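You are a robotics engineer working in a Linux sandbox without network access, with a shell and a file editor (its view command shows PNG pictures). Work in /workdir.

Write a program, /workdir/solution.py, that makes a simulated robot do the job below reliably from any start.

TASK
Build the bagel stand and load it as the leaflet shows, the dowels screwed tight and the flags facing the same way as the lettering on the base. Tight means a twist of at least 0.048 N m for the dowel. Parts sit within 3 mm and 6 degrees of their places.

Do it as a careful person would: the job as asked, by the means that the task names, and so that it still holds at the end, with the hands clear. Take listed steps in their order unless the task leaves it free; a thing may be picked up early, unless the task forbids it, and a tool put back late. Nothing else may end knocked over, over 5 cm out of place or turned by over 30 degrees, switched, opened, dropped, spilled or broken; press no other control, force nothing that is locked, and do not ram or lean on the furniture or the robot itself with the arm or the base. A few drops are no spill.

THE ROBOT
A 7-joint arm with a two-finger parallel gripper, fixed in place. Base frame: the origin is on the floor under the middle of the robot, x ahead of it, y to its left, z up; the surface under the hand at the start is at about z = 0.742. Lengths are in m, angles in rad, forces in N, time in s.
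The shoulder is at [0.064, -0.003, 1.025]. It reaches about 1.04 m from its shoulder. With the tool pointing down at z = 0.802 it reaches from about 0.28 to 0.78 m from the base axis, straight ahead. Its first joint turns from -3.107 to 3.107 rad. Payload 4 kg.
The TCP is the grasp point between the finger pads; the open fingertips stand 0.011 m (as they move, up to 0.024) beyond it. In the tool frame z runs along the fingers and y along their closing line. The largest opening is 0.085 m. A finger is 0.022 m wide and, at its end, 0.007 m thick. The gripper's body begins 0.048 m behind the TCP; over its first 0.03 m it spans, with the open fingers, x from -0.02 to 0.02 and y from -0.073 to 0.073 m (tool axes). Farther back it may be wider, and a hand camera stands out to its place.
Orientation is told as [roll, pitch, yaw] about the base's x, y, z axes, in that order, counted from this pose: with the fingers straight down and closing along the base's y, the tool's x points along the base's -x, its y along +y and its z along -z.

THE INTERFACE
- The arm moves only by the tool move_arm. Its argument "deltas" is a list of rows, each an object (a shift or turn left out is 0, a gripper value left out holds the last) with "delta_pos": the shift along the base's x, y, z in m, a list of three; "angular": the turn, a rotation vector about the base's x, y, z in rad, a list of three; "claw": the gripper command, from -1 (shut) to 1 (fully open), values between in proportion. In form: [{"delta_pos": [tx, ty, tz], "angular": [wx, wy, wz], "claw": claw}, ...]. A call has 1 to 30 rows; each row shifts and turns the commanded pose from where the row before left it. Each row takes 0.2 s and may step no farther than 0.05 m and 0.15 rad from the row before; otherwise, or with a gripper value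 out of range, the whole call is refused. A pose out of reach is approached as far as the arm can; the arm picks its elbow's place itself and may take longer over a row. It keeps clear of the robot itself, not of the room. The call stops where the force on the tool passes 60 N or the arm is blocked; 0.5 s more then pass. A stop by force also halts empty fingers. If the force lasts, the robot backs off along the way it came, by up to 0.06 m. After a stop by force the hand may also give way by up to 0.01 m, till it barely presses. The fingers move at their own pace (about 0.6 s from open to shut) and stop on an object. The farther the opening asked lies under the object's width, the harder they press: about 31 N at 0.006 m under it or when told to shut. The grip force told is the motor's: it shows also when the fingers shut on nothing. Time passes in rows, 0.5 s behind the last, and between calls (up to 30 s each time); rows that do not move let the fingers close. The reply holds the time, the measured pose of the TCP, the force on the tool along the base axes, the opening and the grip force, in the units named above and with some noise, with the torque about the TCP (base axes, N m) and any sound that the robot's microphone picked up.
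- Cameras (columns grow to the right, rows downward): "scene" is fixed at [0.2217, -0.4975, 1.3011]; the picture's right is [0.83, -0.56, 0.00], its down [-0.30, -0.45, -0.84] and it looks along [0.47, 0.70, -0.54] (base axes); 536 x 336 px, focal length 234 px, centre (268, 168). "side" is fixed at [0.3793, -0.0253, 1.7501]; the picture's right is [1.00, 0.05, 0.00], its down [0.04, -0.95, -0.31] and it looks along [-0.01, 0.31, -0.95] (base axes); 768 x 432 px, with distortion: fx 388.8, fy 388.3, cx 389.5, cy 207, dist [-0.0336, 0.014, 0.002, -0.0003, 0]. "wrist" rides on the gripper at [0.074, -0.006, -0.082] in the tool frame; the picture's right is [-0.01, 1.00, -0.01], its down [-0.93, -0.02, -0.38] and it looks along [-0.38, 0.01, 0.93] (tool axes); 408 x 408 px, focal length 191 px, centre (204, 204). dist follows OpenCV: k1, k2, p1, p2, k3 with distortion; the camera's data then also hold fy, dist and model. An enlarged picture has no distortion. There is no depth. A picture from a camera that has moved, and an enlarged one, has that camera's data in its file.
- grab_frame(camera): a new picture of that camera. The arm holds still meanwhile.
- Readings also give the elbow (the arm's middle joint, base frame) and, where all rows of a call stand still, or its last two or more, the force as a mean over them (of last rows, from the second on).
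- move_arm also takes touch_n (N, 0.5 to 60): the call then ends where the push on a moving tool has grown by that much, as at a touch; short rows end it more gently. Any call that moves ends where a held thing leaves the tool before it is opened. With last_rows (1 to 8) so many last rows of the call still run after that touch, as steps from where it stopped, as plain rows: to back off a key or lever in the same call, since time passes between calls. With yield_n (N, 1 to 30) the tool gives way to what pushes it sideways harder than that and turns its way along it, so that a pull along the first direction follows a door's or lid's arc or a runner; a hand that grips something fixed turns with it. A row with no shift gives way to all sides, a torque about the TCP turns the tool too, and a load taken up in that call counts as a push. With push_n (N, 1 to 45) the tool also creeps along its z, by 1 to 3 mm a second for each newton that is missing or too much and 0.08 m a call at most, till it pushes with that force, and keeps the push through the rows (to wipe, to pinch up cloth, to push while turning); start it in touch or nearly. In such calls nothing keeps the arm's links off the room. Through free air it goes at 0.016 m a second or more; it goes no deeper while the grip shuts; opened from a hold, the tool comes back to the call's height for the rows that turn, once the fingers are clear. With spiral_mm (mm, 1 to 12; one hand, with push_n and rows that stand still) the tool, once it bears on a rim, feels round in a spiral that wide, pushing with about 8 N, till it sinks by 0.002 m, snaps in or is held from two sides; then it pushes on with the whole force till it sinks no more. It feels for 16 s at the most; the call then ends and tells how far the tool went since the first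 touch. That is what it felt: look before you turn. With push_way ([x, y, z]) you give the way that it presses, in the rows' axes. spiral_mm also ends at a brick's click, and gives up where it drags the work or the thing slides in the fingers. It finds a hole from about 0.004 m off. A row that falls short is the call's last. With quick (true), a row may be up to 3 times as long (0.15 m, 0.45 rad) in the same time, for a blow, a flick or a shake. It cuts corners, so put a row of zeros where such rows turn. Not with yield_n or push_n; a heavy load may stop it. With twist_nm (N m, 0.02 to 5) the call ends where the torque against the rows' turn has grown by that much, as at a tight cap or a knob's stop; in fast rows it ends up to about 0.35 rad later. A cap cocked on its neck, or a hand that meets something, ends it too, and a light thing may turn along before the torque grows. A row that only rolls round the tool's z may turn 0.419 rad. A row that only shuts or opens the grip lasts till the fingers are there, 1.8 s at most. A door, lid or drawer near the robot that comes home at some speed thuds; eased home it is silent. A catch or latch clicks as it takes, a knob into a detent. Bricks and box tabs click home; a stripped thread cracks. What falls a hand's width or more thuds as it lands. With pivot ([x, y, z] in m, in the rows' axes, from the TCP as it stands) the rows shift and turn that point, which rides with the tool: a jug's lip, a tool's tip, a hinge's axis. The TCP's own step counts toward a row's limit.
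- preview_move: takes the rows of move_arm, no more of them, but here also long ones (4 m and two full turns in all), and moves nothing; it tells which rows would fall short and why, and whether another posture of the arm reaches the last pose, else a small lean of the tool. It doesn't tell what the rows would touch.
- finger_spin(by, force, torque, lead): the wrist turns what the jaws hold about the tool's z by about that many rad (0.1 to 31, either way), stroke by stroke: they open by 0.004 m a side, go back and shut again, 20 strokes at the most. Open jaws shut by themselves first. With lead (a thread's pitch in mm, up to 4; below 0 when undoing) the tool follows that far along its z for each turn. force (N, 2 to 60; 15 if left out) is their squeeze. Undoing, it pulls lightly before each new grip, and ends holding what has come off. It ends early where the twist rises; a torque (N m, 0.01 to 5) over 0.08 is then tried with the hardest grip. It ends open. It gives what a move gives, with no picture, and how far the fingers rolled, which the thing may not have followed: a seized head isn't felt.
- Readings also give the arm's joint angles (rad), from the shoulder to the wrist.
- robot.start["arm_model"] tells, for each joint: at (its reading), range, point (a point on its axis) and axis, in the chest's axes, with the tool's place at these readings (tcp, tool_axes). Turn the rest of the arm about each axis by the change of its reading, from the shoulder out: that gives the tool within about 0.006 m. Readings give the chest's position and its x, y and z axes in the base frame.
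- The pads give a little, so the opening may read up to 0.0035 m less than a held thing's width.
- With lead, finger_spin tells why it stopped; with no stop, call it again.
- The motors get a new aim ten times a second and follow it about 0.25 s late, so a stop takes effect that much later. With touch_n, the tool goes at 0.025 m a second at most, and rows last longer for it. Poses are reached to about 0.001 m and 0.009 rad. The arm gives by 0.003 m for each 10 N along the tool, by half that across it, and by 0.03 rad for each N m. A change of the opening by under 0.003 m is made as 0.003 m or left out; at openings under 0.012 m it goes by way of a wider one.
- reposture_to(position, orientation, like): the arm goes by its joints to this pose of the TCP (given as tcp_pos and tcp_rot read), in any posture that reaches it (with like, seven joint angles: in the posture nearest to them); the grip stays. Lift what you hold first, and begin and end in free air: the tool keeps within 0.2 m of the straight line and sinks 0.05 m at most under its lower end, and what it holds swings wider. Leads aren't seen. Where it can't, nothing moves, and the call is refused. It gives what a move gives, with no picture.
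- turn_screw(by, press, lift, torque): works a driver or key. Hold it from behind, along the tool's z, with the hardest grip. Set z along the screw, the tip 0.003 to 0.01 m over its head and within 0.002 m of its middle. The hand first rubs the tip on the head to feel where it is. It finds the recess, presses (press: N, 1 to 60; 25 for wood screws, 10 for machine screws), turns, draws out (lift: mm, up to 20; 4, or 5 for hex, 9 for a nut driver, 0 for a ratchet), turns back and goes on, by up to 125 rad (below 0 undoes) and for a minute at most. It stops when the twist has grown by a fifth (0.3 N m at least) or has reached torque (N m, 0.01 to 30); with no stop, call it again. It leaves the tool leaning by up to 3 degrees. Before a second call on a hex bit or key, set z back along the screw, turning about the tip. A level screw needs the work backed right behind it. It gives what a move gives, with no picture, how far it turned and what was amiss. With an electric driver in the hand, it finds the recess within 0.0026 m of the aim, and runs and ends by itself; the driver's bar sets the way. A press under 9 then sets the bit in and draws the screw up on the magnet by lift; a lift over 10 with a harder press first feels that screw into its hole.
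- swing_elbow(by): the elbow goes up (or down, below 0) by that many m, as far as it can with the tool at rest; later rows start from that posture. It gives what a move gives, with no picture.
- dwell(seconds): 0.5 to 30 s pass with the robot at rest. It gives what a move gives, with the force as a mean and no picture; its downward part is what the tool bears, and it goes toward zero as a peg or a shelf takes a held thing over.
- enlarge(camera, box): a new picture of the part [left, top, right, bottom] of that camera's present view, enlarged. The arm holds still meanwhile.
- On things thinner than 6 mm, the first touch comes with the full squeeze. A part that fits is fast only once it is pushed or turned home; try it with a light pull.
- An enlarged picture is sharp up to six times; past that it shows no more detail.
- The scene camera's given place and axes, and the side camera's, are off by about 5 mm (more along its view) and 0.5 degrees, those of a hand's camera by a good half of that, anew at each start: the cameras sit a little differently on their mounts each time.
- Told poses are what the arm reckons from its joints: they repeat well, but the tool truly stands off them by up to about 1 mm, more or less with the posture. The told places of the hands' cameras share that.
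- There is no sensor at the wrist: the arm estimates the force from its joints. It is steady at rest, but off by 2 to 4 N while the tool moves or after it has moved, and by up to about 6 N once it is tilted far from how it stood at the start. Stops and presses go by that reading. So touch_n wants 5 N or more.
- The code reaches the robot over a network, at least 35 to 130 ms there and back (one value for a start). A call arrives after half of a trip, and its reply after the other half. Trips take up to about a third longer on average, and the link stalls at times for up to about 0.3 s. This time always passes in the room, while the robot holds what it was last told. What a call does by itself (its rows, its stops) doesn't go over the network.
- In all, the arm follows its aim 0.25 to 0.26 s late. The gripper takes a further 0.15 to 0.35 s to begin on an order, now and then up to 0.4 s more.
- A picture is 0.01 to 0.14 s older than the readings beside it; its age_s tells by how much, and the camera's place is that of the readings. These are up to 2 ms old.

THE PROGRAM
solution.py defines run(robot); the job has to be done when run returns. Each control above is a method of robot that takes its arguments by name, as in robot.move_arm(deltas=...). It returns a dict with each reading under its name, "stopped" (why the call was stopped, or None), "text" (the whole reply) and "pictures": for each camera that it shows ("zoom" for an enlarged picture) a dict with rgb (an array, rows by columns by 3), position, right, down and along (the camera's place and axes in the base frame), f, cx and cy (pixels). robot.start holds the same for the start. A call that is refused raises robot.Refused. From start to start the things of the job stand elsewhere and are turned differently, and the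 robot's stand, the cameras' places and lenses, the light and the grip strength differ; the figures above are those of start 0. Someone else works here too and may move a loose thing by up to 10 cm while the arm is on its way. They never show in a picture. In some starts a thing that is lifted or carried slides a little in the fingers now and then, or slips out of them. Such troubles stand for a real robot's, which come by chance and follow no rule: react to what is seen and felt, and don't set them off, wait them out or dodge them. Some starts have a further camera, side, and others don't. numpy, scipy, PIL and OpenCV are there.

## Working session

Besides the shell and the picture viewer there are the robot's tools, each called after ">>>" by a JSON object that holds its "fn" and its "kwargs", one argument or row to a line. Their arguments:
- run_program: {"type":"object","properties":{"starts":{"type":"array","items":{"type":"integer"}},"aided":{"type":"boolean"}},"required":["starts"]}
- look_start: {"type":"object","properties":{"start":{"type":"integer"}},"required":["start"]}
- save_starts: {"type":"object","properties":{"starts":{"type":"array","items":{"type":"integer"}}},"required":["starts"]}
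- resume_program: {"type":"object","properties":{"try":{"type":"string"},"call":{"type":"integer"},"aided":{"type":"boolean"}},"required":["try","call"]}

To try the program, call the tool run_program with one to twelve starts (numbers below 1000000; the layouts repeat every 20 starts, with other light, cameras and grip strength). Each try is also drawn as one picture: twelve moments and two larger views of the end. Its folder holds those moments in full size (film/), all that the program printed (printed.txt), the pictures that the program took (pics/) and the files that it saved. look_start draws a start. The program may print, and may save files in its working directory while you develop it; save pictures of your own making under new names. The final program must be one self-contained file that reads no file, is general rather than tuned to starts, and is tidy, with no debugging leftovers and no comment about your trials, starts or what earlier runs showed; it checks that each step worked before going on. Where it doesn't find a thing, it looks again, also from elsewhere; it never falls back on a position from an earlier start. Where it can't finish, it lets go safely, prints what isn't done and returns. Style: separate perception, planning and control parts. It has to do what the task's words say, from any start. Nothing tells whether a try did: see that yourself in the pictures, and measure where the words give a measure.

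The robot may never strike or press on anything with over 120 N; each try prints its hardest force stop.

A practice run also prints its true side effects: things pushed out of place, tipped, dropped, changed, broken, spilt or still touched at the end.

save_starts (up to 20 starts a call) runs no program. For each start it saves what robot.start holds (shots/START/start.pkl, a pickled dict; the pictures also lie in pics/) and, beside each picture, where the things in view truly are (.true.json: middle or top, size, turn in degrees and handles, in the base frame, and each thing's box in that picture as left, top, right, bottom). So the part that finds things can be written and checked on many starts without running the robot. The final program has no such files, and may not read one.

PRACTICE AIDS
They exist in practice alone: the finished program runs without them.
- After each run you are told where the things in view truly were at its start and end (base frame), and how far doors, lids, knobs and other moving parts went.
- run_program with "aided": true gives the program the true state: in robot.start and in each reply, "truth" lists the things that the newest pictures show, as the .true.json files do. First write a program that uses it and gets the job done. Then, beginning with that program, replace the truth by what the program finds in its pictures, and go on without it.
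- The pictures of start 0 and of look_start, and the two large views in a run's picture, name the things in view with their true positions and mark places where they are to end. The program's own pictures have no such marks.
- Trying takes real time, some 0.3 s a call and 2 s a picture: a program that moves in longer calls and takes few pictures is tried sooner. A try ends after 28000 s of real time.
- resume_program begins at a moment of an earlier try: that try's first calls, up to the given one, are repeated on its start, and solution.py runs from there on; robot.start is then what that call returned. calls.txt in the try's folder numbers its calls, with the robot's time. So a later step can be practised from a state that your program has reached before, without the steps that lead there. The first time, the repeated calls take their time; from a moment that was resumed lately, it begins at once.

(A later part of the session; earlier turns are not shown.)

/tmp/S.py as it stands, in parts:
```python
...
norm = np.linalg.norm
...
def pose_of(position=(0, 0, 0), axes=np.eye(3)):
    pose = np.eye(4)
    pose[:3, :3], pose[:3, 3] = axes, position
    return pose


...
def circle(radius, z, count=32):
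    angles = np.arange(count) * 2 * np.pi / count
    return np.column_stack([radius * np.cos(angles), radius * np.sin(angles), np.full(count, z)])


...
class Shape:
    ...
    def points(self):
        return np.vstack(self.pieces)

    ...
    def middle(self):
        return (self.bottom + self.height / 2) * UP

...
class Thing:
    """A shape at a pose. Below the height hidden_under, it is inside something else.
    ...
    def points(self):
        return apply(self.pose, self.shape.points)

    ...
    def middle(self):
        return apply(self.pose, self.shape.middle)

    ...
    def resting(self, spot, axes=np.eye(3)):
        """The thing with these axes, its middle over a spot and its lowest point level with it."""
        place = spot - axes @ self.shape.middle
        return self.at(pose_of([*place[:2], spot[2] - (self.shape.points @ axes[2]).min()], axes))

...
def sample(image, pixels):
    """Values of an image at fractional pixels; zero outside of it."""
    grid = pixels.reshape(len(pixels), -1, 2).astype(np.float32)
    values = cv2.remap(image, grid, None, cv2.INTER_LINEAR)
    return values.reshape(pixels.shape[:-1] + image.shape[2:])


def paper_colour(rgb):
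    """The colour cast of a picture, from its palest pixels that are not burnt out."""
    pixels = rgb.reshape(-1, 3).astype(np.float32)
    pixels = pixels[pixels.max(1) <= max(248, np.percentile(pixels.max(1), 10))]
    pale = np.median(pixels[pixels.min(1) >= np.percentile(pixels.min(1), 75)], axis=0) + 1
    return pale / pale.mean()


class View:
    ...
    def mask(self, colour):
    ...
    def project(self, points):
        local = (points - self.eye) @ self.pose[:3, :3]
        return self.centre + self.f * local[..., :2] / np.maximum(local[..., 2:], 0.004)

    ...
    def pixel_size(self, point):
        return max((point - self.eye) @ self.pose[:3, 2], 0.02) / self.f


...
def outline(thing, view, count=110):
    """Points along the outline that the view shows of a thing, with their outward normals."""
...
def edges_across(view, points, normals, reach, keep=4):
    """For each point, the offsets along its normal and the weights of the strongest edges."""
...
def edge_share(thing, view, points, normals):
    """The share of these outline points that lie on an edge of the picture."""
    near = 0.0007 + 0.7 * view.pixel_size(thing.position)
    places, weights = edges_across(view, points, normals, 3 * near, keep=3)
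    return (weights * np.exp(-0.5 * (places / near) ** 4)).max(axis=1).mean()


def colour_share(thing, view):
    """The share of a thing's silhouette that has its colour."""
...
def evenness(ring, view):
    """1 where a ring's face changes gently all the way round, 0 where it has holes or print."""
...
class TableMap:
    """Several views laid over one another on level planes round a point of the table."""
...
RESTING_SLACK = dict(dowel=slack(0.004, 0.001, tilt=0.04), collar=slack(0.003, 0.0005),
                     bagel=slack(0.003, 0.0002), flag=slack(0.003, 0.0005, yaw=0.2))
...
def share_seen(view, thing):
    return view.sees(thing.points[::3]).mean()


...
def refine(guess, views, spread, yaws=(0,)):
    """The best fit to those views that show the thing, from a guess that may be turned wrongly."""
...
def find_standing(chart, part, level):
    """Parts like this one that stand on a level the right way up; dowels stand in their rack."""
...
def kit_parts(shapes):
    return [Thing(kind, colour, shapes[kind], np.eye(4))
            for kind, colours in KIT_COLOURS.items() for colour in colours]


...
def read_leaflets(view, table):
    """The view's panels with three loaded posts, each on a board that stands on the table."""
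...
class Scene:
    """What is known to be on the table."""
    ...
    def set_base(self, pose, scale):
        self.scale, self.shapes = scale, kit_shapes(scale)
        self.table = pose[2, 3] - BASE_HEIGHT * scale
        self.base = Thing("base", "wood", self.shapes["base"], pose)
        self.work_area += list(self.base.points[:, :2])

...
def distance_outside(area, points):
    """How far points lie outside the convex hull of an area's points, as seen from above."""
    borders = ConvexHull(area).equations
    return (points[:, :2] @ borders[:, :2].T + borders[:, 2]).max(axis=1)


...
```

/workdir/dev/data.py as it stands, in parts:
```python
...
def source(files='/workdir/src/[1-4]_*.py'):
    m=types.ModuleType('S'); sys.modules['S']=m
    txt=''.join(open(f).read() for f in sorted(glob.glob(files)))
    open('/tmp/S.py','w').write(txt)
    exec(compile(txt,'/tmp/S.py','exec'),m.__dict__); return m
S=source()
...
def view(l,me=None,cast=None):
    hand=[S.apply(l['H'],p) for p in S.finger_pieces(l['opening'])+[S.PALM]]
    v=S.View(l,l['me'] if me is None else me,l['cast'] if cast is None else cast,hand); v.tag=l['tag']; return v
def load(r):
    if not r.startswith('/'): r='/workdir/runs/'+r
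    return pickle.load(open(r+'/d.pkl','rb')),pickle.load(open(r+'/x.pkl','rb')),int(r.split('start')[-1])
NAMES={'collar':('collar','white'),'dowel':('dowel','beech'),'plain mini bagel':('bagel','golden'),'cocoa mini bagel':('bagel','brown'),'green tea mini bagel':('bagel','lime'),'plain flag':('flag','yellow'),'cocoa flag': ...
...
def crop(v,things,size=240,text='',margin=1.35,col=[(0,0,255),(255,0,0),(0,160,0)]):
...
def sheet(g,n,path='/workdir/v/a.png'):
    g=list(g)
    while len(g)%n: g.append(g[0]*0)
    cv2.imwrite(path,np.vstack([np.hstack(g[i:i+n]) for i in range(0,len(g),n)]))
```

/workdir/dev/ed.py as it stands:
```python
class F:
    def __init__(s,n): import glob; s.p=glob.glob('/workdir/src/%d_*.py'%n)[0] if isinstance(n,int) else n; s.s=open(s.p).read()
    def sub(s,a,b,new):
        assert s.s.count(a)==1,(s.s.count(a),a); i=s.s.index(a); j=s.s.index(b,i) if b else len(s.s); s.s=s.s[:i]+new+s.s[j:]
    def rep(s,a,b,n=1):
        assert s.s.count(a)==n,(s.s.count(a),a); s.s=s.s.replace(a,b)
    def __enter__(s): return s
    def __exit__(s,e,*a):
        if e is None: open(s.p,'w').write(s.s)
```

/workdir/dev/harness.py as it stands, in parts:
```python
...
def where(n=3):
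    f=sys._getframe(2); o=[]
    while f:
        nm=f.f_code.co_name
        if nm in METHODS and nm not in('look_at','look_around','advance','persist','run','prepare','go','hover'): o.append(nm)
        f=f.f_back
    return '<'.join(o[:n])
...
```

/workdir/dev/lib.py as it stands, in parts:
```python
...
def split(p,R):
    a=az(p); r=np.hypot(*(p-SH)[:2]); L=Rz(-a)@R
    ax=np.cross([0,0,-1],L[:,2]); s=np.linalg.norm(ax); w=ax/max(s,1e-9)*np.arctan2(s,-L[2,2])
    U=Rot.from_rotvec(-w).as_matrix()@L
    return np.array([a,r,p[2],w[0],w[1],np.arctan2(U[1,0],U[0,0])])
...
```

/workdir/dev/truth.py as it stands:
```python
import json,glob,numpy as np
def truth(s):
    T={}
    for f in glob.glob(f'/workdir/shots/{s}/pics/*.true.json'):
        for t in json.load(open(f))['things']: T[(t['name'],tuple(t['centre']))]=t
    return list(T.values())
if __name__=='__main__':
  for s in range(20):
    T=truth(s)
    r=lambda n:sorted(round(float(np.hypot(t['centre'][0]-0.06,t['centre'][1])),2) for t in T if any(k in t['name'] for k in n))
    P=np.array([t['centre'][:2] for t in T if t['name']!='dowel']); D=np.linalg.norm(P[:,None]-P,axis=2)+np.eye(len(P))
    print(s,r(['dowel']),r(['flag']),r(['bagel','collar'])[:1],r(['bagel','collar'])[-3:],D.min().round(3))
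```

>>> {"fn": "run_program", "kwargs": {
  "starts": [1036,1092,1100,1083,1061,1098,1058,1089],
  "aided": true
}}

```text
start 1036: the program ran to its end; ended at 77 s after 51 calls; force stops 0; side effects: none; picture: runs/060_start1036/film.png
truly, at the start (base frame, m): collar middle [0.203, 0.468, 0.747], turned 13.0 degrees; plain mini bagel middle [0.502, 0.572, 0.75], turned -3.0 degrees; plain mini bagel middle [0.046, 0.6, 0.75], turned -172.0 degrees; plain mini bagel middle [0.117, 0.546, 0.75], turned 23.0 degrees; plain flag middle [0.663, 0.374, 0.764], turned -29.0 degrees; collar middle [0.11, 0.692, 0.747], turned -109.0 degrees; cocoa mini bagel middle [0.221, 0.625, 0.75], turned 133.0 degrees; cocoa mini bagel middle [0.291, 0.37, 0.75], turned -130.0 degrees; cocoa flag middle [0.644, 0.492, 0.764], turned -45.0 degrees; collar middle [0.581, 0.286, 0.747], turned -125.0 degrees; green tea mini bagel middle [0.562, 0.424, 0.75], turned 129.0 degrees; green tea mini bagel middle [0.489, 0.209, 0.75], turned 24.0 degrees; green tea mini bagel middle [0.51, 0.328, 0.75], turned 83.0 degrees; green tea flag middle [0.389, 0.395, 0.764], turned 47.0 degrees; dowel middle [0.257, 0.802, 0.815], turned -155.0 degrees; dowel middle [0.272, 0.761, 0.815], turned -155.0 degrees
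truly, at the end (base frame, m): collar middle [0.203, 0.468, 0.747], turned 13.0 degrees; plain mini bagel middle [0.502, 0.572, 0.75], turned -3.0 degrees; plain mini bagel middle [0.046, 0.6, 0.75], turned -172.0 degrees; plain mini bagel middle [0.117, 0.546, 0.75], turned 23.0 degrees; plain flag middle [0.663, 0.374, 0.764], turned -29.0 degrees; collar middle [0.11, 0.692, 0.747], turned -109.0 degrees; cocoa mini bagel middle [0.221, 0.625, 0.75], turned 133.0 degrees; cocoa mini bagel middle [0.291, 0.37, 0.75], turned -130.0 degrees; cocoa flag middle [0.644, 0.492, 0.764], turned -45.0 degrees; collar middle [0.581, 0.286, 0.747], turned -125.0 degrees; green tea mini bagel middle [0.562, 0.424, 0.75], turned 129.0 degrees; green tea mini bagel middle [0.489, 0.209, 0.75], turned 24.0 degrees; green tea mini bagel middle [0.51, 0.328, 0.75], turned 83.0 degrees; green tea flag middle [0.389, 0.395, 0.764], turned 47.0 degrees; dowel middle [0.257, 0.802, 0.815], turned -155.0 degrees; dowel middle [0.272, 0.761, 0.815], turned -155.0 degrees
[('white', 0.92), ('golden', 0.89), ('golden', 0.88), ('golden', 0.88), ('lime', 0.88), ('green', 0.66)] 17
done 0 cpu 11

start 1092: the program ran to its end; ended at 81 s after 53 calls; force stops 0; side effects: none; picture: runs/060_start1092/film.png
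truly, at the start (base frame, m): collar middle [0.537, 0.178, 0.754], turned 81.0 degrees; plain mini bagel middle [0.663, 0.243, 0.758], turned 124.0 degrees; plain mini bagel middle [0.456, 0.529, 0.758], turned -119.0 degrees; plain mini bagel middle [0.293, 0.515, 0.758], turned 125.0 degrees; plain flag middle [0.708, 0.339, 0.772], turned 1.0 degrees; collar middle [0.284, 0.322, 0.754], turned -133.0 degrees; cocoa mini bagel middle [0.63, 0.112, 0.758], turned -61.0 degrees; cocoa mini bagel middle [0.4, 0.245, 0.758], turned -18.0 degrees; green tea flag middle [0.792, 0.236, 0.772], turned 135.0 degrees; collar middle [0.477, 0.108, 0.754], turned -86.0 degrees; green tea mini bagel middle [0.232, 0.577, 0.758], turned -163.0 degrees; green tea mini bagel middle [0.559, 0.048, 0.758], turned 116.0 degrees; green tea mini bagel middle [0.384, 0.693, 0.758], turned 157.0 degrees; cocoa flag middle [0.487, 0.457, 0.772], turned 141.0 degrees; dowel middle [0.281, 0.662, 0.825], turned -140.0 degrees; dowel middle [0.293, 0.616, 0.825], turned -127.0 degrees
truly, at the end (base frame, m): collar middle [0.537, 0.178, 0.754], turned 81.0 degrees; plain mini bagel middle [0.663, 0.243, 0.758], turned 124.0 degrees; plain mini bagel middle [0.456, 0.529, 0.758], turned -119.0 degrees; plain mini bagel middle [0.293, 0.515, 0.758], turned 125.0 degrees; plain flag middle [0.708, 0.339, 0.772], turned 1.0 degrees; collar middle [0.284, 0.322, 0.754], turned -133.0 degrees; cocoa mini bagel middle [0.63, 0.112, 0.758], turned -61.0 degrees; cocoa mini bagel middle [0.4, 0.245, 0.758], turned -18.0 degrees; green tea flag middle [0.792, 0.236, 0.772], turned 135.0 degrees; collar middle [0.477, 0.108, 0.754], turned -86.0 degrees; green tea mini bagel middle [0.232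, 0.577, 0.758], turned -163.0 degrees; green tea mini bagel middle [0.559, 0.048, 0.758], turned 116.0 degrees; green tea mini bagel middle [0.384, 0.693, 0.758], turned 157.0 degrees; cocoa flag middle [0.487, 0.457, 0.772], turned 141.0 degrees; dowel middle [0.281, 0.662, 0.825], turned -140.0 degrees; dowel middle [0.293, 0.616, 0.825], turned -127.0 degrees
[('golden', 0.92), ('white', 0.92), ('beech', 0.91), ('golden', 0.91), ('golden', 0.89), ('beech', 0.72)] 18
done 0 cpu 11

start 1100: the program ran to its end; ended at 80 s after 51 calls; force stops 0; side effects: none; picture: runs/060_start1100/film.png
truly, at the start (base frame, m): collar middle [0.605, 0.145, 0.749], turned -135.0 degrees; plain mini bagel middle [0.533, 0.177, 0.753], turned -122.0 degrees; plain mini bagel middle [0.153, 0.496, 0.753], turned -55.0 degrees; plain mini bagel middle [0.197, 0.382, 0.753], turned -48.0 degrees; plain flag middle [0.762, 0.368, 0.767], turned 106.0 degrees; collar middle [0.249, 0.573, 0.749], turned 88.0 degrees; cocoa mini bagel middle [0.623, 0.296, 0.753], turned -145.0 degrees; cocoa mini bagel middle [0.537, 0.389, 0.753], turned -132.0 degrees; cocoa flag middle [0.689, 0.263, 0.767], turned 153.0 degrees; collar middle [0.308, 0.53, 0.749], turned 143.0 degrees; green tea mini bagel middle [0.558, -0.048, 0.753], turned -145.0 degrees; green tea mini bagel middle [0.442, 0.088, 0.753], turned -69.0 degrees; green tea mini bagel middle [0.424, 0.183, 0.753], turned 81.0 degrees; green tea flag middle [0.8, 0.405, 0.767], turned 131.0 degrees; dowel middle [0.373, 0.585, 0.818], turned -112.0 degrees; dowel middle [0.423, 0.565, 0.818], turned -112.0 degrees
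truly, at the end (base frame, m): collar middle [0.605, 0.145, 0.749], turned -135.0 degrees; plain mini bagel middle [0.533, 0.177, 0.753], turned -122.0 degrees; plain mini bagel middle [0.153, 0.496, 0.753], turned -55.0 degrees; plain mini bagel middle [0.197, 0.382, 0.753], turned -48.0 degrees; plain flag middle [0.762, 0.368, 0.767], turned 106.0 degrees; collar middle [0.249, 0.573, 0.749], turned 88.0 degrees; cocoa mini bagel middle [0.623, 0.296, 0.753], turned -145.0 degrees; cocoa mini bagel middle [0.537, 0.389, 0.753], turned -132.0 degrees; cocoa flag middle [0.689, 0.263, 0.767], turned 153.0 degrees; collar middle [0.308, 0.53, 0.749], turned 143.0 degrees; green tea mini bagel middle [0.558, -0.048, 0.753], turned -145.0 degrees; green tea mini bagel middle [0.442, 0.088, 0.753], turned -69.0 degrees; green tea mini bagel middle [0.424, 0.183, 0.753], turned 81.0 degrees; green tea flag middle [0.8, 0.405, 0.767], turned 131.0 degrees; dowel middle [0.373, 0.585, 0.818], turned -112.0 degrees; dowel middle [0.423, 0.565, 0.818], turned -112.0 degrees
[('yellow', 0.79), ('beech', 0.77), ('beech', 0.76), ('golden', 0.75), ('golden', 0.62), ('golden', 0.61)] 16
done 0 cpu 12

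start 1083: the program ran to its end; ended at 81 s after 51 calls; force stops 0; side effects: none; picture: runs/060_start1083/film.png
truly, at the start (base frame, m): collar middle [0.683, 0.342, 0.739], turned -19.0 degrees; plain mini bagel middle [0.468, 0.236, 0.742], turned -167.0 degrees; plain mini bagel middle [0.303, 0.37, 0.742], turned -121.0 degrees; plain mini bagel middle [0.214, 0.479, 0.742], turned 19.0 degrees; plain flag middle [0.545, 0.596, 0.756], turned -96.0 degrees; collar middle [0.447, 0.622, 0.739], turned 12.0 degrees; cocoa mini bagel middle [0.159, 0.569, 0.742], turned -71.0 degrees; cocoa mini bagel middle [0.823, 0.405, 0.742], turned 69.0 degrees; green tea flag middle [0.603, 0.329, 0.756], turned 1.0 degrees; collar middle [0.405, 0.281, 0.739], turned -72.0 degrees; green tea mini bagel middle [0.603, 0.481, 0.742], turned -102.0 degrees; green tea mini bagel middle [0.077, 0.53, 0.742], turned -44.0 degrees; green tea mini bagel middle [0.645, 0.212, 0.742], turned -90.0 degrees; cocoa flag middle [0.79, 0.468, 0.756], turned 123.0 degrees; dowel middle [0.251, 0.646, 0.806], turned -113.0 degrees; dowel middle [0.294, 0.628, 0.806], turned -113.0 degrees
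truly, at the end (base frame, m): collar middle [0.683, 0.342, 0.739], turned -19.0 degrees; plain mini bagel middle [0.468, 0.236, 0.742], turned -167.0 degrees; plain mini bagel middle [0.303, 0.37, 0.742], turned -121.0 degrees; plain mini bagel middle [0.214, 0.479, 0.742], turned 19.0 degrees; plain flag middle [0.545, 0.596, 0.756], turned -96.0 degrees; collar middle [0.447, 0.622, 0.739], turned 12.0 degrees; cocoa mini bagel middle [0.159, 0.569, 0.742], turned -71.0 degrees; cocoa mini bagel middle [0.823, 0.405, 0.742], turned 69.0 degrees; green tea flag middle [0.603, 0.329, 0.756], turned 1.0 degrees; collar middle [0.405, 0.281, 0.739], turned -72.0 degrees; green tea mini bagel middle [0.603, 0.481, 0.742], turned -102.0 degrees; green tea mini bagel middle [0.077, 0.53, 0.742], turned -44.0 degrees; green tea mini bagel middle [0.645, 0.212, 0.742], turned -90.0 degrees; cocoa flag middle [0.79, 0.468, 0.756], turned 123.0 degrees; dowel middle [0.251, 0.646, 0.806], turned -113.0 degrees; dowel middle [0.294, 0.628, 0.806], turned -113.0 degrees
[('yellow', 0.84), ('green', 0.84), ('golden', 0.79), ('beech', 0.74), ('golden', 0.72), ('golden', 0.7)] 17
done 0 cpu 11

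start 1061: the program ran to its end; ended at 81 s after 52 calls; force stops 0; side effects: none; picture: runs/060_start1061/film.png
truly, at the start (base frame, m): collar middle [0.388, 0.649, 0.742], turned 3.0 degrees; plain mini bagel middle [0.463, 0.454, 0.745], turned 179.0 degrees; plain mini bagel middle [0.397, 0.776, 0.745], turned -62.0 degrees; plain mini bagel middle [0.464, 0.13, 0.745], turned 131.0 degrees; plain flag middle [0.562, 0.472, 0.758], turned -76.0 degrees; collar middle [0.249, 0.351, 0.742], turned 57.0 degrees; cocoa mini bagel middle [0.352, 0.289, 0.745], turned 142.0 degrees; cocoa mini bagel middle [0.158, 0.47, 0.745], turned -99.0 degrees; cocoa flag middle [0.557, 0.387, 0.758], turned -4.0 degrees; collar middle [0.368, 0.189, 0.742], turned 54.0 degrees; green tea mini bagel middle [0.572, 0.231, 0.745], turned -98.0 degrees; green tea mini bagel middle [0.485, 0.295, 0.745], turned -2.0 degrees; green tea mini bagel middle [0.169, 0.56, 0.745], turned 28.0 degrees; green tea flag middle [0.465, 0.591, 0.758], turned 81.0 degrees; dowel middle [0.215, 0.718, 0.809], turned -154.0 degrees; dowel middle [0.236, 0.676, 0.809], turned -154.0 degrees
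truly, at the end (base frame, m): collar middle [0.388, 0.649, 0.742], turned 3.0 degrees; plain mini bagel middle [0.463, 0.454, 0.745], turned 179.0 degrees; plain mini bagel middle [0.397, 0.776, 0.745], turned -62.0 degrees; plain mini bagel middle [0.464, 0.13, 0.745], turned 131.0 degrees; plain flag middle [0.562, 0.472, 0.758], turned -76.0 degrees; collar middle [0.249, 0.351, 0.742], turned 57.0 degrees; cocoa mini bagel middle [0.352, 0.289, 0.745], turned 142.0 degrees; cocoa mini bagel middle [0.158, 0.47, 0.745], turned -99.0 degrees; cocoa flag middle [0.557, 0.387, 0.758], turned -4.0 degrees; collar middle [0.368, 0.189, 0.742], turned 54.0 degrees; green tea mini bagel middle [0.572, 0.231, 0.745], turned -98.0 degrees; green tea mini bagel middle [0.485, 0.295, 0.745], turned -2.0 degrees; green tea mini bagel middle [0.169, 0.56, 0.745], turned 28.0 degrees; green tea flag middle [0.465, 0.591, 0.758], turned 81.0 degrees; dowel middle [0.215, 0.718, 0.809], turned -154.0 degrees; dowel middle [0.236, 0.676, 0.809], turned -154.0 degrees
[('beech', 0.84), ('golden', 0.84), ('beech', 0.82), ('golden', 0.75), ('beech', 0.74), ('golden', 0.71)] 17
done 0 cpu 12

start 1098: the program ran to its end; ended at 78 s after 51 calls; force stops 0; side effects: none; picture: runs/060_start1098/film.png
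truly, at the start (base frame, m): collar middle [0.528, 0.142, 0.738], turned 49.0 degrees; plain mini bagel middle [0.42, 0.534, 0.742], turned -92.0 degrees; plain mini bagel middle [0.292, 0.327, 0.742], turned 25.0 degrees; plain mini bagel middle [0.223, 0.409, 0.742], turned -110.0 degrees; plain flag middle [0.349, 0.265, 0.756], turned 139.0 degrees; collar middle [0.125, 0.637, 0.738], turned -103.0 degrees; cocoa mini bagel middle [0.438, 0.189, 0.742], turned 82.0 degrees; cocoa mini bagel middle [0.532, 0.482, 0.742], turned 23.0 degrees; cocoa flag middle [0.664, 0.364, 0.756], turned 23.0 degrees; collar middle [0.546, 0.3, 0.738], turned 134.0 degrees; green tea mini bagel middle [0.474, 0.089, 0.742], turned -76.0 degrees; green tea mini bagel middle [0.206, 0.537, 0.742], turned 30.0 degrees; green tea mini bagel middle [0.122, 0.463, 0.742], turned 58.0 degrees; green tea flag middle [0.57, 0.37, 0.756], turned -44.0 degrees; dowel middle [0.306, 0.702, 0.809], turned -140.0 degrees; dowel middle [0.338, 0.663, 0.809], turned -140.0 degrees
truly, at the end (base frame, m): collar middle [0.528, 0.142, 0.738], turned 49.0 degrees; plain mini bagel middle [0.42, 0.534, 0.742], turned -92.0 degrees; plain mini bagel middle [0.292, 0.327, 0.742], turned 25.0 degrees; plain mini bagel middle [0.223, 0.409, 0.742], turned -110.0 degrees; plain flag middle [0.349, 0.265, 0.756], turned 139.0 degrees; collar middle [0.125, 0.637, 0.738], turned -103.0 degrees; cocoa mini bagel middle [0.438, 0.189, 0.742], turned 82.0 degrees; cocoa mini bagel middle [0.532, 0.482, 0.742], turned 23.0 degrees; cocoa flag middle [0.664, 0.364, 0.756], turned 23.0 degrees; collar middle [0.546, 0.3, 0.738], turned 134.0 degrees; green tea mini bagel middle [0.474, 0.089, 0.742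], turned -76.0 degrees; green tea mini bagel middle [0.206, 0.537, 0.742], turned 30.0 degrees; green tea mini bagel middle [0.122, 0.463, 0.742], turned 58.0 degrees; green tea flag middle [0.57, 0.37, 0.756], turned -44.0 degrees; dowel middle [0.306, 0.702, 0.809], turned -140.0 degrees; dowel middle [0.338, 0.663, 0.809], turned -140.0 degrees
[('lime', 0.83), ('golden', 0.8), ('lime', 0.79), ('yellow', 0.7), ('golden', 0.66), ('golden', 0.63)] 17
done 0 cpu 11

start 1058: the program ran to its end; ended at 80 s after 51 calls; force stops 0; side effects: none; picture: runs/060_start1058/film.png
truly, at the start (base frame, m): collar middle [0.528, 0.142, 0.738], turned 49.0 degrees; plain mini bagel middle [0.42, 0.534, 0.742], turned -92.0 degrees; plain mini bagel middle [0.292, 0.327, 0.742], turned 25.0 degrees; plain mini bagel middle [0.223, 0.409, 0.742], turned -110.0 degrees; plain flag middle [0.349, 0.265, 0.756], turned 139.0 degrees; collar middle [0.125, 0.637, 0.738], turned -103.0 degrees; cocoa mini bagel middle [0.438, 0.189, 0.742], turned 82.0 degrees; cocoa mini bagel middle [0.532, 0.482, 0.742], turned 23.0 degrees; cocoa flag middle [0.664, 0.364, 0.756], turned 23.0 degrees; collar middle [0.546, 0.3, 0.738], turned 134.0 degrees; green tea mini bagel middle [0.474, 0.089, 0.742], turned -76.0 degrees; green tea mini bagel middle [0.206, 0.537, 0.742], turned 30.0 degrees; green tea mini bagel middle [0.122, 0.463, 0.742], turned 58.0 degrees; green tea flag middle [0.57, 0.37, 0.756], turned -44.0 degrees; dowel middle [0.306, 0.702, 0.809], turned -140.0 degrees; dowel middle [0.338, 0.663, 0.809], turned -140.0 degrees
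truly, at the end (base frame, m): collar middle [0.528, 0.142, 0.738], turned 49.0 degrees; plain mini bagel middle [0.42, 0.534, 0.742], turned -92.0 degrees; plain mini bagel middle [0.292, 0.327, 0.742], turned 25.0 degrees; plain mini bagel middle [0.223, 0.409, 0.742], turned -110.0 degrees; plain flag middle [0.349, 0.265, 0.756], turned 139.0 degrees; collar middle [0.125, 0.637, 0.738], turned -103.0 degrees; cocoa mini bagel middle [0.438, 0.189, 0.742], turned 82.0 degrees; cocoa mini bagel middle [0.532, 0.482, 0.742], turned 23.0 degrees; cocoa flag middle [0.664, 0.364, 0.756], turned 23.0 degrees; collar middle [0.546, 0.3, 0.738], turned 134.0 degrees; green tea mini bagel middle [0.474, 0.089, 0.742], turned -76.0 degrees; green tea mini bagel middle [0.206, 0.537, 0.742], turned 30.0 degrees; green tea mini bagel middle [0.122, 0.463, 0.742], turned 58.0 degrees; green tea flag middle [0.57, 0.37, 0.756], turned -44.0 degrees; dowel middle [0.306, 0.702, 0.809], turned -140.0 degrees; dowel middle [0.338, 0.663, 0.809], turned -140.0 degrees
[('beech', 0.93), ('green', 0.92), ('white', 0.91), ('golden', 0.83), ('golden', 0.76), ('yellow', 0.74)] 17
done 0 cpu 11

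start 1089: the program ran to its end; ended at 87 s after 52 calls; force stops 0; side effects: none; picture: runs/060_start1089/film.png
truly, at the start (base frame, m): collar middle [0.577, 0.13, 0.749], turned 89.0 degrees; plain mini bagel middle [0.653, -0.048, 0.753], turned 16.0 degrees; plain mini bagel middle [0.212, 0.412, 0.753], turned 119.0 degrees; plain mini bagel middle [0.724, 0.251, 0.753], turned 52.0 degrees; plain flag middle [0.87, 0.281, 0.766], turned -89.0 degrees; collar middle [0.362, 0.302, 0.749], turned -161.0 degrees; cocoa mini bagel middle [0.674, 0.057, 0.753], turned -52.0 degrees; cocoa mini bagel middle [0.297, 0.465, 0.753], turned 97.0 degrees; green tea flag middle [0.8, 0.115, 0.766], turned -158.0 degrees; collar middle [0.531, 0.031, 0.749], turned -40.0 degrees; green tea mini bagel middle [0.31, 0.385, 0.753], turned -48.0 degrees; green tea mini bagel middle [0.341, 0.223, 0.753], turned -97.0 degrees; green tea mini bagel middle [0.663, 0.32, 0.753], turned 37.0 degrees; cocoa flag middle [0.445, 0.103, 0.766], turned -67.0 degrees; dowel middle [0.426, 0.615, 0.816], turned 178.0 degrees; dowel middle [0.42, 0.564, 0.816], turned 178.0 degrees
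truly, at the end (base frame, m): collar middle [0.577, 0.13, 0.749], turned 89.0 degrees; plain mini bagel middle [0.653, -0.048, 0.753], turned 16.0 degrees; plain mini bagel middle [0.212, 0.412, 0.753], turned 119.0 degrees; plain mini bagel middle [0.724, 0.251, 0.753], turned 52.0 degrees; plain flag middle [0.87, 0.281, 0.766], turned -89.0 degrees; collar middle [0.362, 0.302, 0.749], turned -161.0 degrees; cocoa mini bagel middle [0.674, 0.057, 0.753], turned -52.0 degrees; cocoa mini bagel middle [0.297, 0.465, 0.753], turned 97.0 degrees; green tea flag middle [0.8, 0.115, 0.766], turned -158.0 degrees; collar middle [0.531, 0.031, 0.749], turned -40.0 degrees; green tea mini bagel middle [0.31, 0.385, 0.753], turned -48.0 degrees; green tea mini bagel middle [0.341, 0.223, 0.753], turned -97.0 degrees; green tea mini bagel middle [0.663, 0.32, 0.753], turned 37.0 degrees; cocoa flag middle [0.445, 0.103, 0.766], turned -67.0 degrees; dowel middle [0.426, 0.615, 0.816], turned 178.0 degrees; dowel middle [0.42, 0.564, 0.816], turned 178.0 degrees
[('lime', 0.89), ('yellow', 0.89), ('lime', 0.87), ('golden', 0.86), ('golden', 0.82), ('golden', 0.71)] 17
done 0 cpu 11
```

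```bash
cd /workdir && ls -d runs/*/ | while read d; do [ -f $d/x.pkl ] && echo -n "$(basename $d) "; done; echo; cat > dev/t43.py <<'E'
# cache of the first survey (+ a few revisit views) of every logged start
import sys; sys.path.insert(0,'/workdir/dev')
from data import *
C={}
for r in sorted(glob.glob('/workdir/runs/*_start*'),reverse=True):
    try: s=int(r.split('start')[-1])
    except: continue
    if s in C or not os.path.exists(r+'/x.pkl') or not os.path.exists(r+'/d.pkl'): continue
    try: L,x,s=load(r)
    except Exception as e: continue
    if 'pose' not in x or not L or not isinstance(L[0],dict) or L[0].get('tag')!='search_base': continue
    V=[l for l in L if l['tag']=='survey'][:10]
    if len(V)<10: continue
    C[s]=dict(run=r,V=[{k:v for k,v in l.items() if k!='truth'} for l in V],pose=x['pose'],scale=x['scale'],me=x['me'],cast=L[-1]['cast'])
pickle.dump(C,open('/workdir/v/surveys.pkl','wb')); print(sorted(C))
E
python3 dev/t43.py
```

```text
017_start19 018_start1 018_start20 018_start22 018_start24 018_start26 018_start28 018_start3 018_start5 018_start7 018_start9 019_start11 019_start13 019_start15 019_start17 019_start30 019_start32 019_start34 019_start36 019_start38 020_start19 029_start19 030_start19 031_start19 032_start19 033_start19 034_start40 034_start41 035_start41 036_start42 037_start42 038_start42 039_start42 040_start43 040_start44 040_start45 041_start46 041_start47 041_start48 041_start49 042_start50 042_start51 043_start47 044_start48 045_start48 046_start54 046_start56 046_start57 046_start60 048_start56 048_start58 048_start61 048_start62 049_start63 049_start64 049_start65 049_start70 049_start71 049_start72 051_start70 052_start70 053_start66 053_start67 053_start68 053_start73 053_start75 053_start79 060_start1036 060_start1058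 060_start1061 060_start1083 060_start1089 060_start1092 060_start1098 060_start1100 
[40, 41, 42, 43, 44, 45, 46, 47, 48, 49, 50, 51, 54, 56, 57, 58, 60, 61, 62, 63, 64, 65, 66, 67, 68, 70, 71, 72, 73, 75, 79, 1036, 1058, 1061, 1083, 1089, 1092, 1098, 1100]
```

```bash
cd /workdir && cat > dev/t44.py <<'E'
# survey detection over all cached starts: matches of true parts and best false ones
import sys,os; sys.path.insert(0,'/workdir/dev')
import data; from data import *
if os.environ.get('SRC'): S=data.S=source(os.environ['SRC']+'/[1-4]_*.py')
from collections import defaultdict
from multiprocessing import Pool
C=pickle.load(open('/workdir/v/surveys.pkl','rb')); GAIN=float(os.environ.get('GAIN',1))
def one(s):
    cv2.setNumThreads(1)
    c=C[s]; sc=S.Scene(); sc.set_base(c['pose'],c['scale'])
    Ls=[dict(l,rgb=np.clip(l['rgb']*GAIN,0,255).astype(np.uint8)) for l in c['V']]
    cast=np.median([S.paper_colour(l['rgb']) for l in Ls],axis=0)
    V=[view(l,c['me'],cast) for l in Ls]
    lf=[q for v in V for q in S.read_leaflets(v,sc.table)]
    ch=S.TableMap(V,sc.base.position,0.6)
    F=[t for p in S.kit_parts(sc.shapes) for t in S.find_standing(ch,p,sc.table) if S.distance_outside(sc.base.points[:,:2],t.middle[None])>0]
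    T=truth(s%20); out=[]
    for t in F:
        near=[u for u in T if np.linalg.norm(t.middle[:2]-u['centre'][:2])<0.008]
        out.append((t.kind,t.colour,t.pose,t.match,'ok' if any(NAMES[u['name']]==(t.kind,t.colour) for u in near) else 'swap' if near else 'false'))
    for u in T:
        if not any((t.kind,t.colour)==NAMES[u['name']] and np.linalg.norm(t.middle[:2]-u['centre'][:2])<0.008 for t in F): out.append((*NAMES[u['name']],S.pose_of(u['centre']),0,'ok'))
    return s,out,sorted([(round(q.match,2),q.bagels,q.flags) for q in lf],reverse=True)
starts=[int(a) for a in sys.argv[1:]] or sorted(C)
R=Pool(2).map(one,starts,1); pickle.dump(R,open('/tmp/t44.pkl','wb'))
St=defaultdict(list)
for s,o,lf in R:
    for k,c,p,m,w in o: St[c,w].append((round(m,2),s))
for (c,w),v in sorted(St.items()):
    v.sort(reverse=w!='ok')
    if w=='ok' or v[0][0]>0.3: print(c,w,len(v),'med %.2f'%np.median([a for a,_ in v]),v[:7])
print('leaflet',sorted((float(lf[0][0]) if lf else 0,len(lf),len({q[1:] for q in lf}),s) for s,o,lf in R)[:5])
E
time python3 dev/t44.py; cp /tmp/t44.pkl v/t44_base.pkl
```

```text
beech false 110 med 0.48 [(1.0, 73), (1.0, 68), (1.0, 66), (1.0, 64), (1.0, 58), (1.0, 54), (1.0, 48)]
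beech ok 78 med 0.97 [(0, 71), (0.68, 45), (0.74, 61), (0.74, 1061), (0.74, 1083), (0.76, 1100), (0.77, 1100)]
brown false 117 med 0.35 [(0.47, 58), (0.46, 1036), (0.46, 68), (0.46, 50), (0.46, 47), (0.45, 48), (0.44, 1092)]
brown ok 78 med 0.97 [(0.8, 72), (0.82, 62), (0.84, 66), (0.85, 56), (0.87, 40), (0.87, 62), (0.88, 56)]
golden false 103 med 0.29 [(0.5, 56), (0.47, 54), (0.44, 1036), (0.44, 61), (0.42, 57), (0.4, 1061), (0.39, 48)]
golden ok 117 med 0.78 [(0, 68), (0.5, 68), (0.54, 45), (0.55, 62), (0.56, 51), (0.56, 68), (0.59, 75)]
golden swap 5 med 0.36 [(0.43, 63), (0.41, 40), (0.36, 56), (0.34, 1036), (0.29, 1036)]
green false 72 med 0.45 [(0.62, 1036), (0.58, 49), (0.56, 67), (0.55, 67), (0.54, 1036), (0.54, 73), (0.53, 1058)]
green ok 39 med 0.90 [(0.5, 1100), (0.64, 45), (0.66, 1036), (0.67, 40), (0.69, 67), (0.71, 56), (0.73, 62)]
lime false 11 med 0.21 [(0.31, 68), (0.26, 1061), (0.26, 41), (0.22, 1036), (0.22, 54), (0.21, 61), (0.18, 56)]
lime ok 117 med 0.93 [(0.76, 43), (0.77, 43), (0.78, 56), (0.79, 57), (0.79, 1098), (0.8, 56), (0.8, 62)]
red false 100 med 0.39 [(0.54, 71), (0.53, 64), (0.52, 1036), (0.51, 1061), (0.5, 68), (0.5, 54), (0.49, 51)]
red ok 39 med 0.95 [(0.71, 56), (0.71, 62), (0.79, 51), (0.83, 65), (0.84, 45), (0.84, 75), (0.86, 43)]
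white false 117 med 0.35 [(0.53, 44), (0.52, 63), (0.51, 70), (0.51, 64), (0.5, 1092), (0.49, 40), (0.48, 1083)]
white ok 117 med 0.91 [(0.58, 51), (0.64, 45), (0.67, 68), (0.68, 41), (0.69, 45), (0.72, 50), (0.74, 41)]
yellow false 75 med 0.40 [(0.7, 62), (0.5, 60), (0.49, 60), (0.49, 47), (0.48, 58), (0.47, 73), (0.46, 1089)]
yellow ok 39 med 0.87 [(0.62, 62), (0.63, 57), (0.67, 43), (0.7, 1098), (0.71, 40), (0.72, 51), (0.74, 1058)]
yellow swap 4 med 0.35 [(0.38, 79), (0.36, 46), (0.35, 65), (0.32, 45)]
leaflet [(1.84, 2, 1, 45), (1.85, 1, 1, 46), (1.88, 2, 1, 43), (1.89, 2, 1, 1083), (1.91, 1, 1, 64)]
real	2m46.401s
user	5m19.041s
sys	0m2.228s
```

```bash
cd /workdir && cat > dev/t45.py <<'E'
import sys,os; sys.path.insert(0,'/workdir/dev')
from data import *
C=pickle.load(open('/workdir/v/surveys.pkl','rb')); R=pickle.load(open('/tmp/t44.pkl','rb'))
g=[]
for a in sys.argv[1:]:
    col,w,n=a.split(':'); n=slice(*map(int,n.split('-')))
    rows=sorted([(m,s,k,p) for s,o,_ in R for k,c,p,m,ww in o if c==col and ww==w and m>0],key=lambda r:r[0],reverse=w!='ok')[n]
    for m,s,k,p in rows:
        c=C[s]; sc=S.Scene(); sc.set_base(c['pose'],c['scale']); V=[view(l,c['me'],c['cast']) for l in c['V']]
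        t=S.Thing(k,col,sc.shapes[k],p,m,sc.table+S.CUP_HEIGHT if k=='dowel' else 0)
        for v in sorted(V,key=lambda v:-S.share_seen(v,t))[:4]:
            pts,nr,seen=S.outline(t,v)
            if seen<0.15: g.append(np.zeros((170,170,3),np.uint8)); continue
            im=crop(v,[t],170,'%d %.2f e%.2f c%.2f'%(s,m,S.edge_share(t,v,pts,nr),S.colour_share(t,v)),1.6,col=[])
            q=v.project(t.points); cc=(q.min(0)+q.max(0))/2; h=np.ptp(q,axis=0).max()*0.8
            near=0.0007+0.7*v.pixel_size(t.position); pl,we=S.edges_across(v,pts,nr,3*near,keep=3); e=(we*np.exp(-0.5*(pl/near)**4)).max(1)
            for u,ee in zip(v.project(pts),e):
                if ee<0.6: cv2.circle(im,tuple(np.round((u-cc+h)*85/h).astype(int).tolist()),1,(0,0,255),-1)
            g.append(im)
sheet(g,8)
E
python3 dev/t45.py golden:ok:1-7 green:ok:0-2 white:ok:0-2 yellow:ok:0-2
```

```text
(no output)
```

View /workdir/v/a.png

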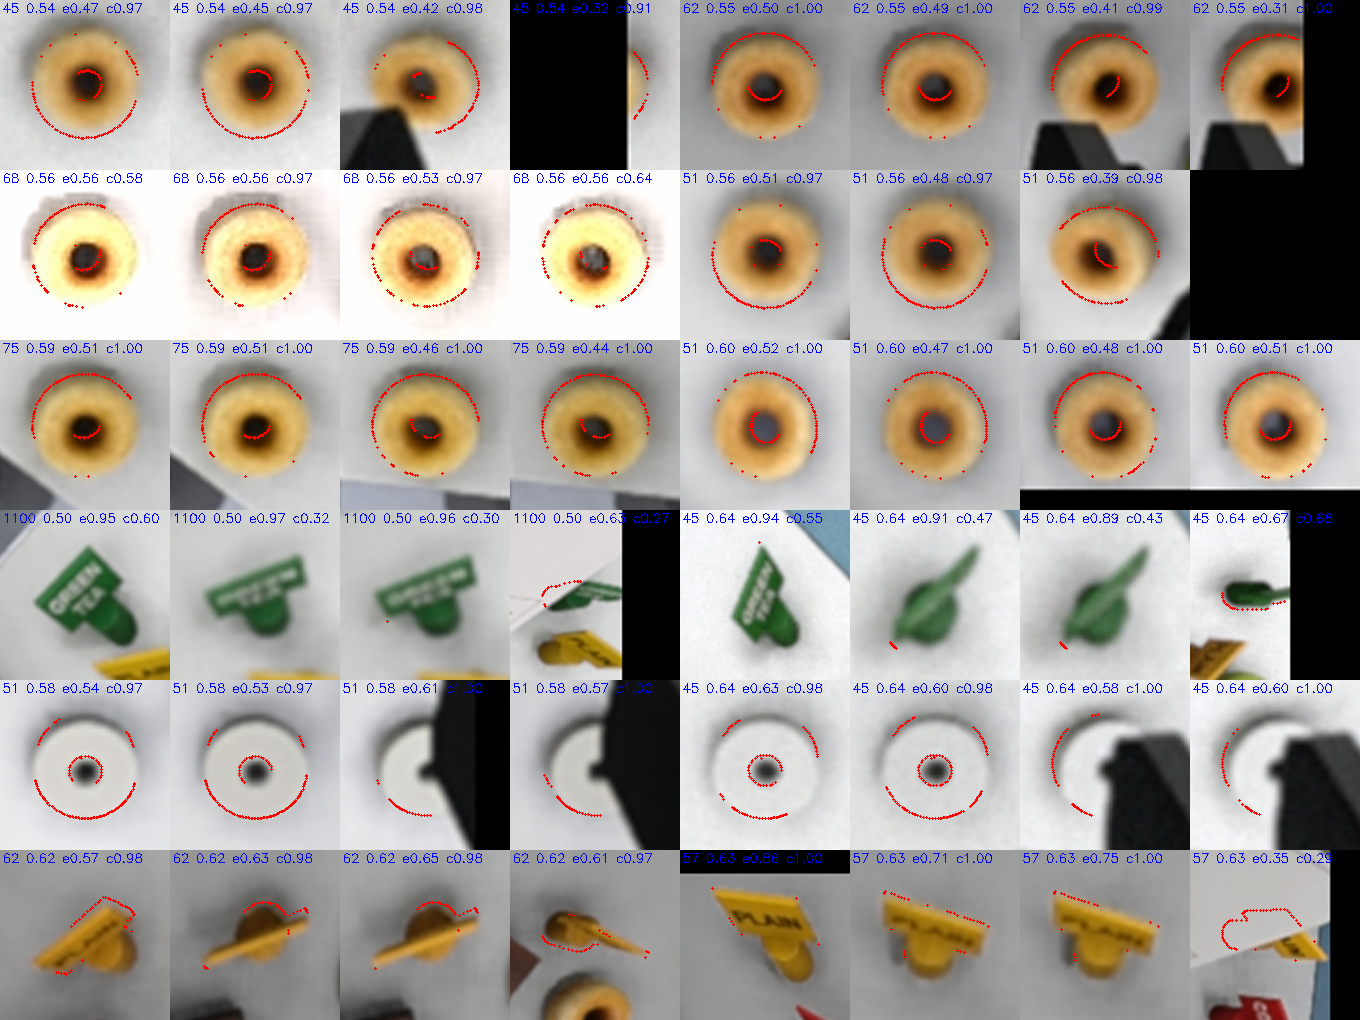

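```bash
cd /workdir && cat > dev/t46.py <<'E'
import sys,os; sys.path.insert(0,'/workdir/dev')
from data import *
from multiprocessing import Pool
C=pickle.load(open('/workdir/v/surveys.pkl','rb')); R=pickle.load(open('/workdir/v/t44_base.pkl','rb'))
def one(r):
    cv2.setNumThreads(1)
    s,o,_=r; c=C[s]; sc=S.Scene(); sc.set_base(c['pose'],c['scale']); V=[view(l,c['me'],c['cast']) for l in c['V']]; out=[]
    for k,col,p,m,w in o:
        if k=='dowel' and w=='false' and m>0.68: w='ok'
        if w!='ok' and m<0.1: continue
        t=S.Thing(k,col,sc.shapes[k],p,m,sc.table+S.CUP_HEIGHT if k=='dowel' else 0)
        if m==0:
            if k!='bagel': continue
            t=S.refine(t.resting(np.append(p[:2,3],sc.table)),V,S.RESTING_SLACK[k])
        per=[]
        for v in sorted(V,key=lambda v:-S.share_seen(v,t))[:4]:
            pts,nr,seen=S.outline(t,v)
            if seen<=0.15: continue
            px=v.pixel_size(t.position); near=0.0007+0.7*px
            pl,we=S.edges_across(v,pts,nr,3*near,keep=3)
            prof=np.array([S.sample(v.mask(col),v.project(pts+d*near*nr)) for d in range(-4,5)]).T
            per.append(dict(seen=seen,px=px,near=near,pl=pl,we=we,prof=prof,c=S.colour_share(t,v),ev=S.evenness(t,v) if t.is_ring else 1))
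        out.append((s,k,col,w,m,per))
    return out
pickle.dump(sum(Pool(2).map(one,R,1),[]),open('/tmp/t46.pkl','wb'))
E
python3 - <<'E'
import sys; sys.path.insert(0,'/workdir/dev')
from ed import F
with F(2) as f:
    f.rep('''                         & (value > dark) & (value < light))
''','''                         & (value > dark) & (value < light))
                glaring = (self.picture["rgb"][..., 0] > BURNT_OUT) & (np.abs(hue - 55) < 10)
                found = np.where(glaring & (saturation > 0.1), colour in GLARING_COLOURS, found)
''')
    f.rep('''KIT_COLOURS = dict(dowel''','''# Over this level a picture is burnt out, and there these colours fade to a pale, pure yellow.
BURNT_OUT, GLARING_COLOURS = 248, ("beech", "golden", "yellow")
KIT_COLOURS = dict(dowel''')
    f.rep("max(248, np","max(BURNT_OUT, np")
E
time python3 dev/t46.py; cat > dev/t47.py <<'E'
import pickle,numpy as np
D=pickle.load(open('/tmp/t46.pkl','rb'))
def edge(p,k=1,sh=0): return (p['we']*np.exp(-0.5*((p['pl']+sh*p['near'])/(k*p['near']))**4)).max(1)
def ev(name,cols,f):
    o=name+':'
    for col in cols:
        T,F=[],[]
        for s,k,c,w,m,per in D:
            if c==col: (T if w=='ok' else F).append(sum(f(p)*p['seen'] for p in per)/max(sum(p['seen'] for p in per),0.3))
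        o+='\n   %s true %s med %.2f false %s'%(col,np.sort(T)[:5].round(2),np.median(T),np.sort(F)[::-1][:5].round(2))
    print(o)
B=['golden','brown','lime']
def bag(e,u): return lambda p:min(1,e(p).mean()/u)*min(1,p['c']/0.9)*p['ev']
ev('now',B,bag(edge,0.82))
ev('wide1.5 in.5',B,bag(lambda p:edge(p,1.5,0.5),0.9))
for i,o in((2,1),(3,1),(2,2),(3,2)):
    ev('boundary %d %d'%(i,o),B,bag(lambda p:np.maximum(edge(p),p['prof'][:,4-i]*(1-p['prof'][:,4+o])),0.9))
Fl=['yellow','red','green']
for u in(0.7,0.6,0.5): ev('flag %.1f'%u,Fl,lambda p:edge(p).mean()*min(1,p['c']/u))
ev('flag b',Fl,lambda p:np.maximum(edge(p),p['prof'][:,3]*(1-p['prof'][:,5])).mean()*min(1,p['c']/0.55))
E
python3 dev/t47.py
```

```text
now:
   golden true [0.54 0.55 0.56 0.59 0.6 ] med 0.79 false [0.5  0.47 0.44 0.44 0.43]
   brown true [0.8  0.82 0.84 0.85 0.87] med 0.98 false [0.47 0.46 0.46 0.46 0.46]
   lime true [0.76 0.77 0.78 0.79 0.79] med 0.93 false [0.26 0.26 0.22 0.22 0.21]
wide1.5 in.5:
   golden true [0.66 0.68 0.68 0.7  0.7 ] med 0.84 false [0.53 0.52 0.51 0.5  0.47]
   brown true [0.82 0.85 0.86 0.86 0.87] med 0.96 false [0.53 0.52 0.51 0.49 0.49]
   lime true [0.78 0.78 0.79 0.79 0.8 ] med 0.90 false [0.29 0.29 0.25 0.24 0.24]
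boundary 2 1:
   golden true [0.79 0.84 0.84 0.88 0.88] med 0.99 false [0.55 0.47 0.47 0.47 0.46]
   brown true [0.8  0.85 0.9  0.9  0.91] med 0.99 false [0.53 0.5  0.49 0.49 0.48]
   lime true [0.91 0.92 0.92 0.94 0.94] med 1.00 false [0.28 0.27 0.24 0.23 0.23]
boundary 3 1:
   golden true [0.88 0.91 0.92 0.92 0.93] med 1.00 false [0.57 0.52 0.51 0.5  0.49]
   brown true [0.81 0.84 0.9  0.9  0.91] med 1.00 false [0.59 0.58 0.56 0.53 0.53]
   lime true [0.92 0.93 0.94 0.95 0.95] med 1.00 false [0.31 0.3  0.26 0.25 0.25]
boundary 2 2:
   golden true [0.89 0.92 0.94 0.95 0.97] med 1.00 false [0.55 0.52 0.5  0.5  0.49]
   brown true [0.8  0.86 0.9  0.91 0.92] med 1.00 false [0.56 0.55 0.54 0.52 0.52]
   lime true [0.92 0.94 0.94 0.95 0.98] med 1.00 false [0.28 0.28 0.24 0.23 0.23]
boundary 3 2:
   golden true [0.98 0.98 0.98 0.99 0.99] med 1.00 false [0.56 0.55 0.54 0.54 0.53]
   brown true [0.8  0.85 0.9  0.91 0.91] med 1.00 false [0.64 0.61 0.6  0.57 0.56]
   lime true [0.92 0.95 0.95 0.98 0.99] med 1.00 false [0.31 0.31 0.27 0.26 0.25]
flag 0.7:
   yellow true [0.62 0.63 0.67 0.7  0.71] med 0.87 false [0.7  0.5  0.49 0.49 0.48]
   red true [0.71 0.71 0.79 0.83 0.84] med 0.95 false [0.54 0.53 0.52 0.51 0.5 ]
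   green true [0.5  0.64 0.66 0.67 0.69] med 0.90 false [0.62 0.58 0.56 0.55 0.54]
flag 0.6:
   yellow true [0.62 0.64 0.67 0.7  0.71] med 0.87 false [0.7  0.5  0.49 0.49 0.48]
   red true [0.71 0.71 0.79 0.83 0.84] med 0.95 false [0.54 0.54 0.53 0.52 0.51]
   green true [0.58 0.73 0.74 0.77 0.77] med 0.93 false [0.62 0.58 0.56 0.55 0.54]
flag 0.5:
   yellow true [0.62 0.64 0.67 0.7  0.71] med 0.87 false [0.7  0.5  0.5  0.49 0.49]
   red true [0.71 0.71 0.79 0.83 0.84] med 0.95 false [0.54 0.54 0.53 0.52 0.51]
   green true [0.64 0.76 0.77 0.82 0.82] med 0.94 false [0.62 0.58 0.56 0.55 0.54]
flag b:
   yellow true [0.69 0.76 0.8  0.8  0.8 ] med 0.93 false [0.77 0.6  0.58 0.55 0.54]
   red true [0.74 0.75 0.79 0.84 0.84] med 0.95 false [0.58 0.57 0.57 0.57 0.56]
   green true [0.61 0.77 0.78 0.79 0.82] med 0.94 false [0.66 0.63 0.62 0.62 0.61]
real	0m17.629s
user	0m30.453s
sys	0m1.010s
```

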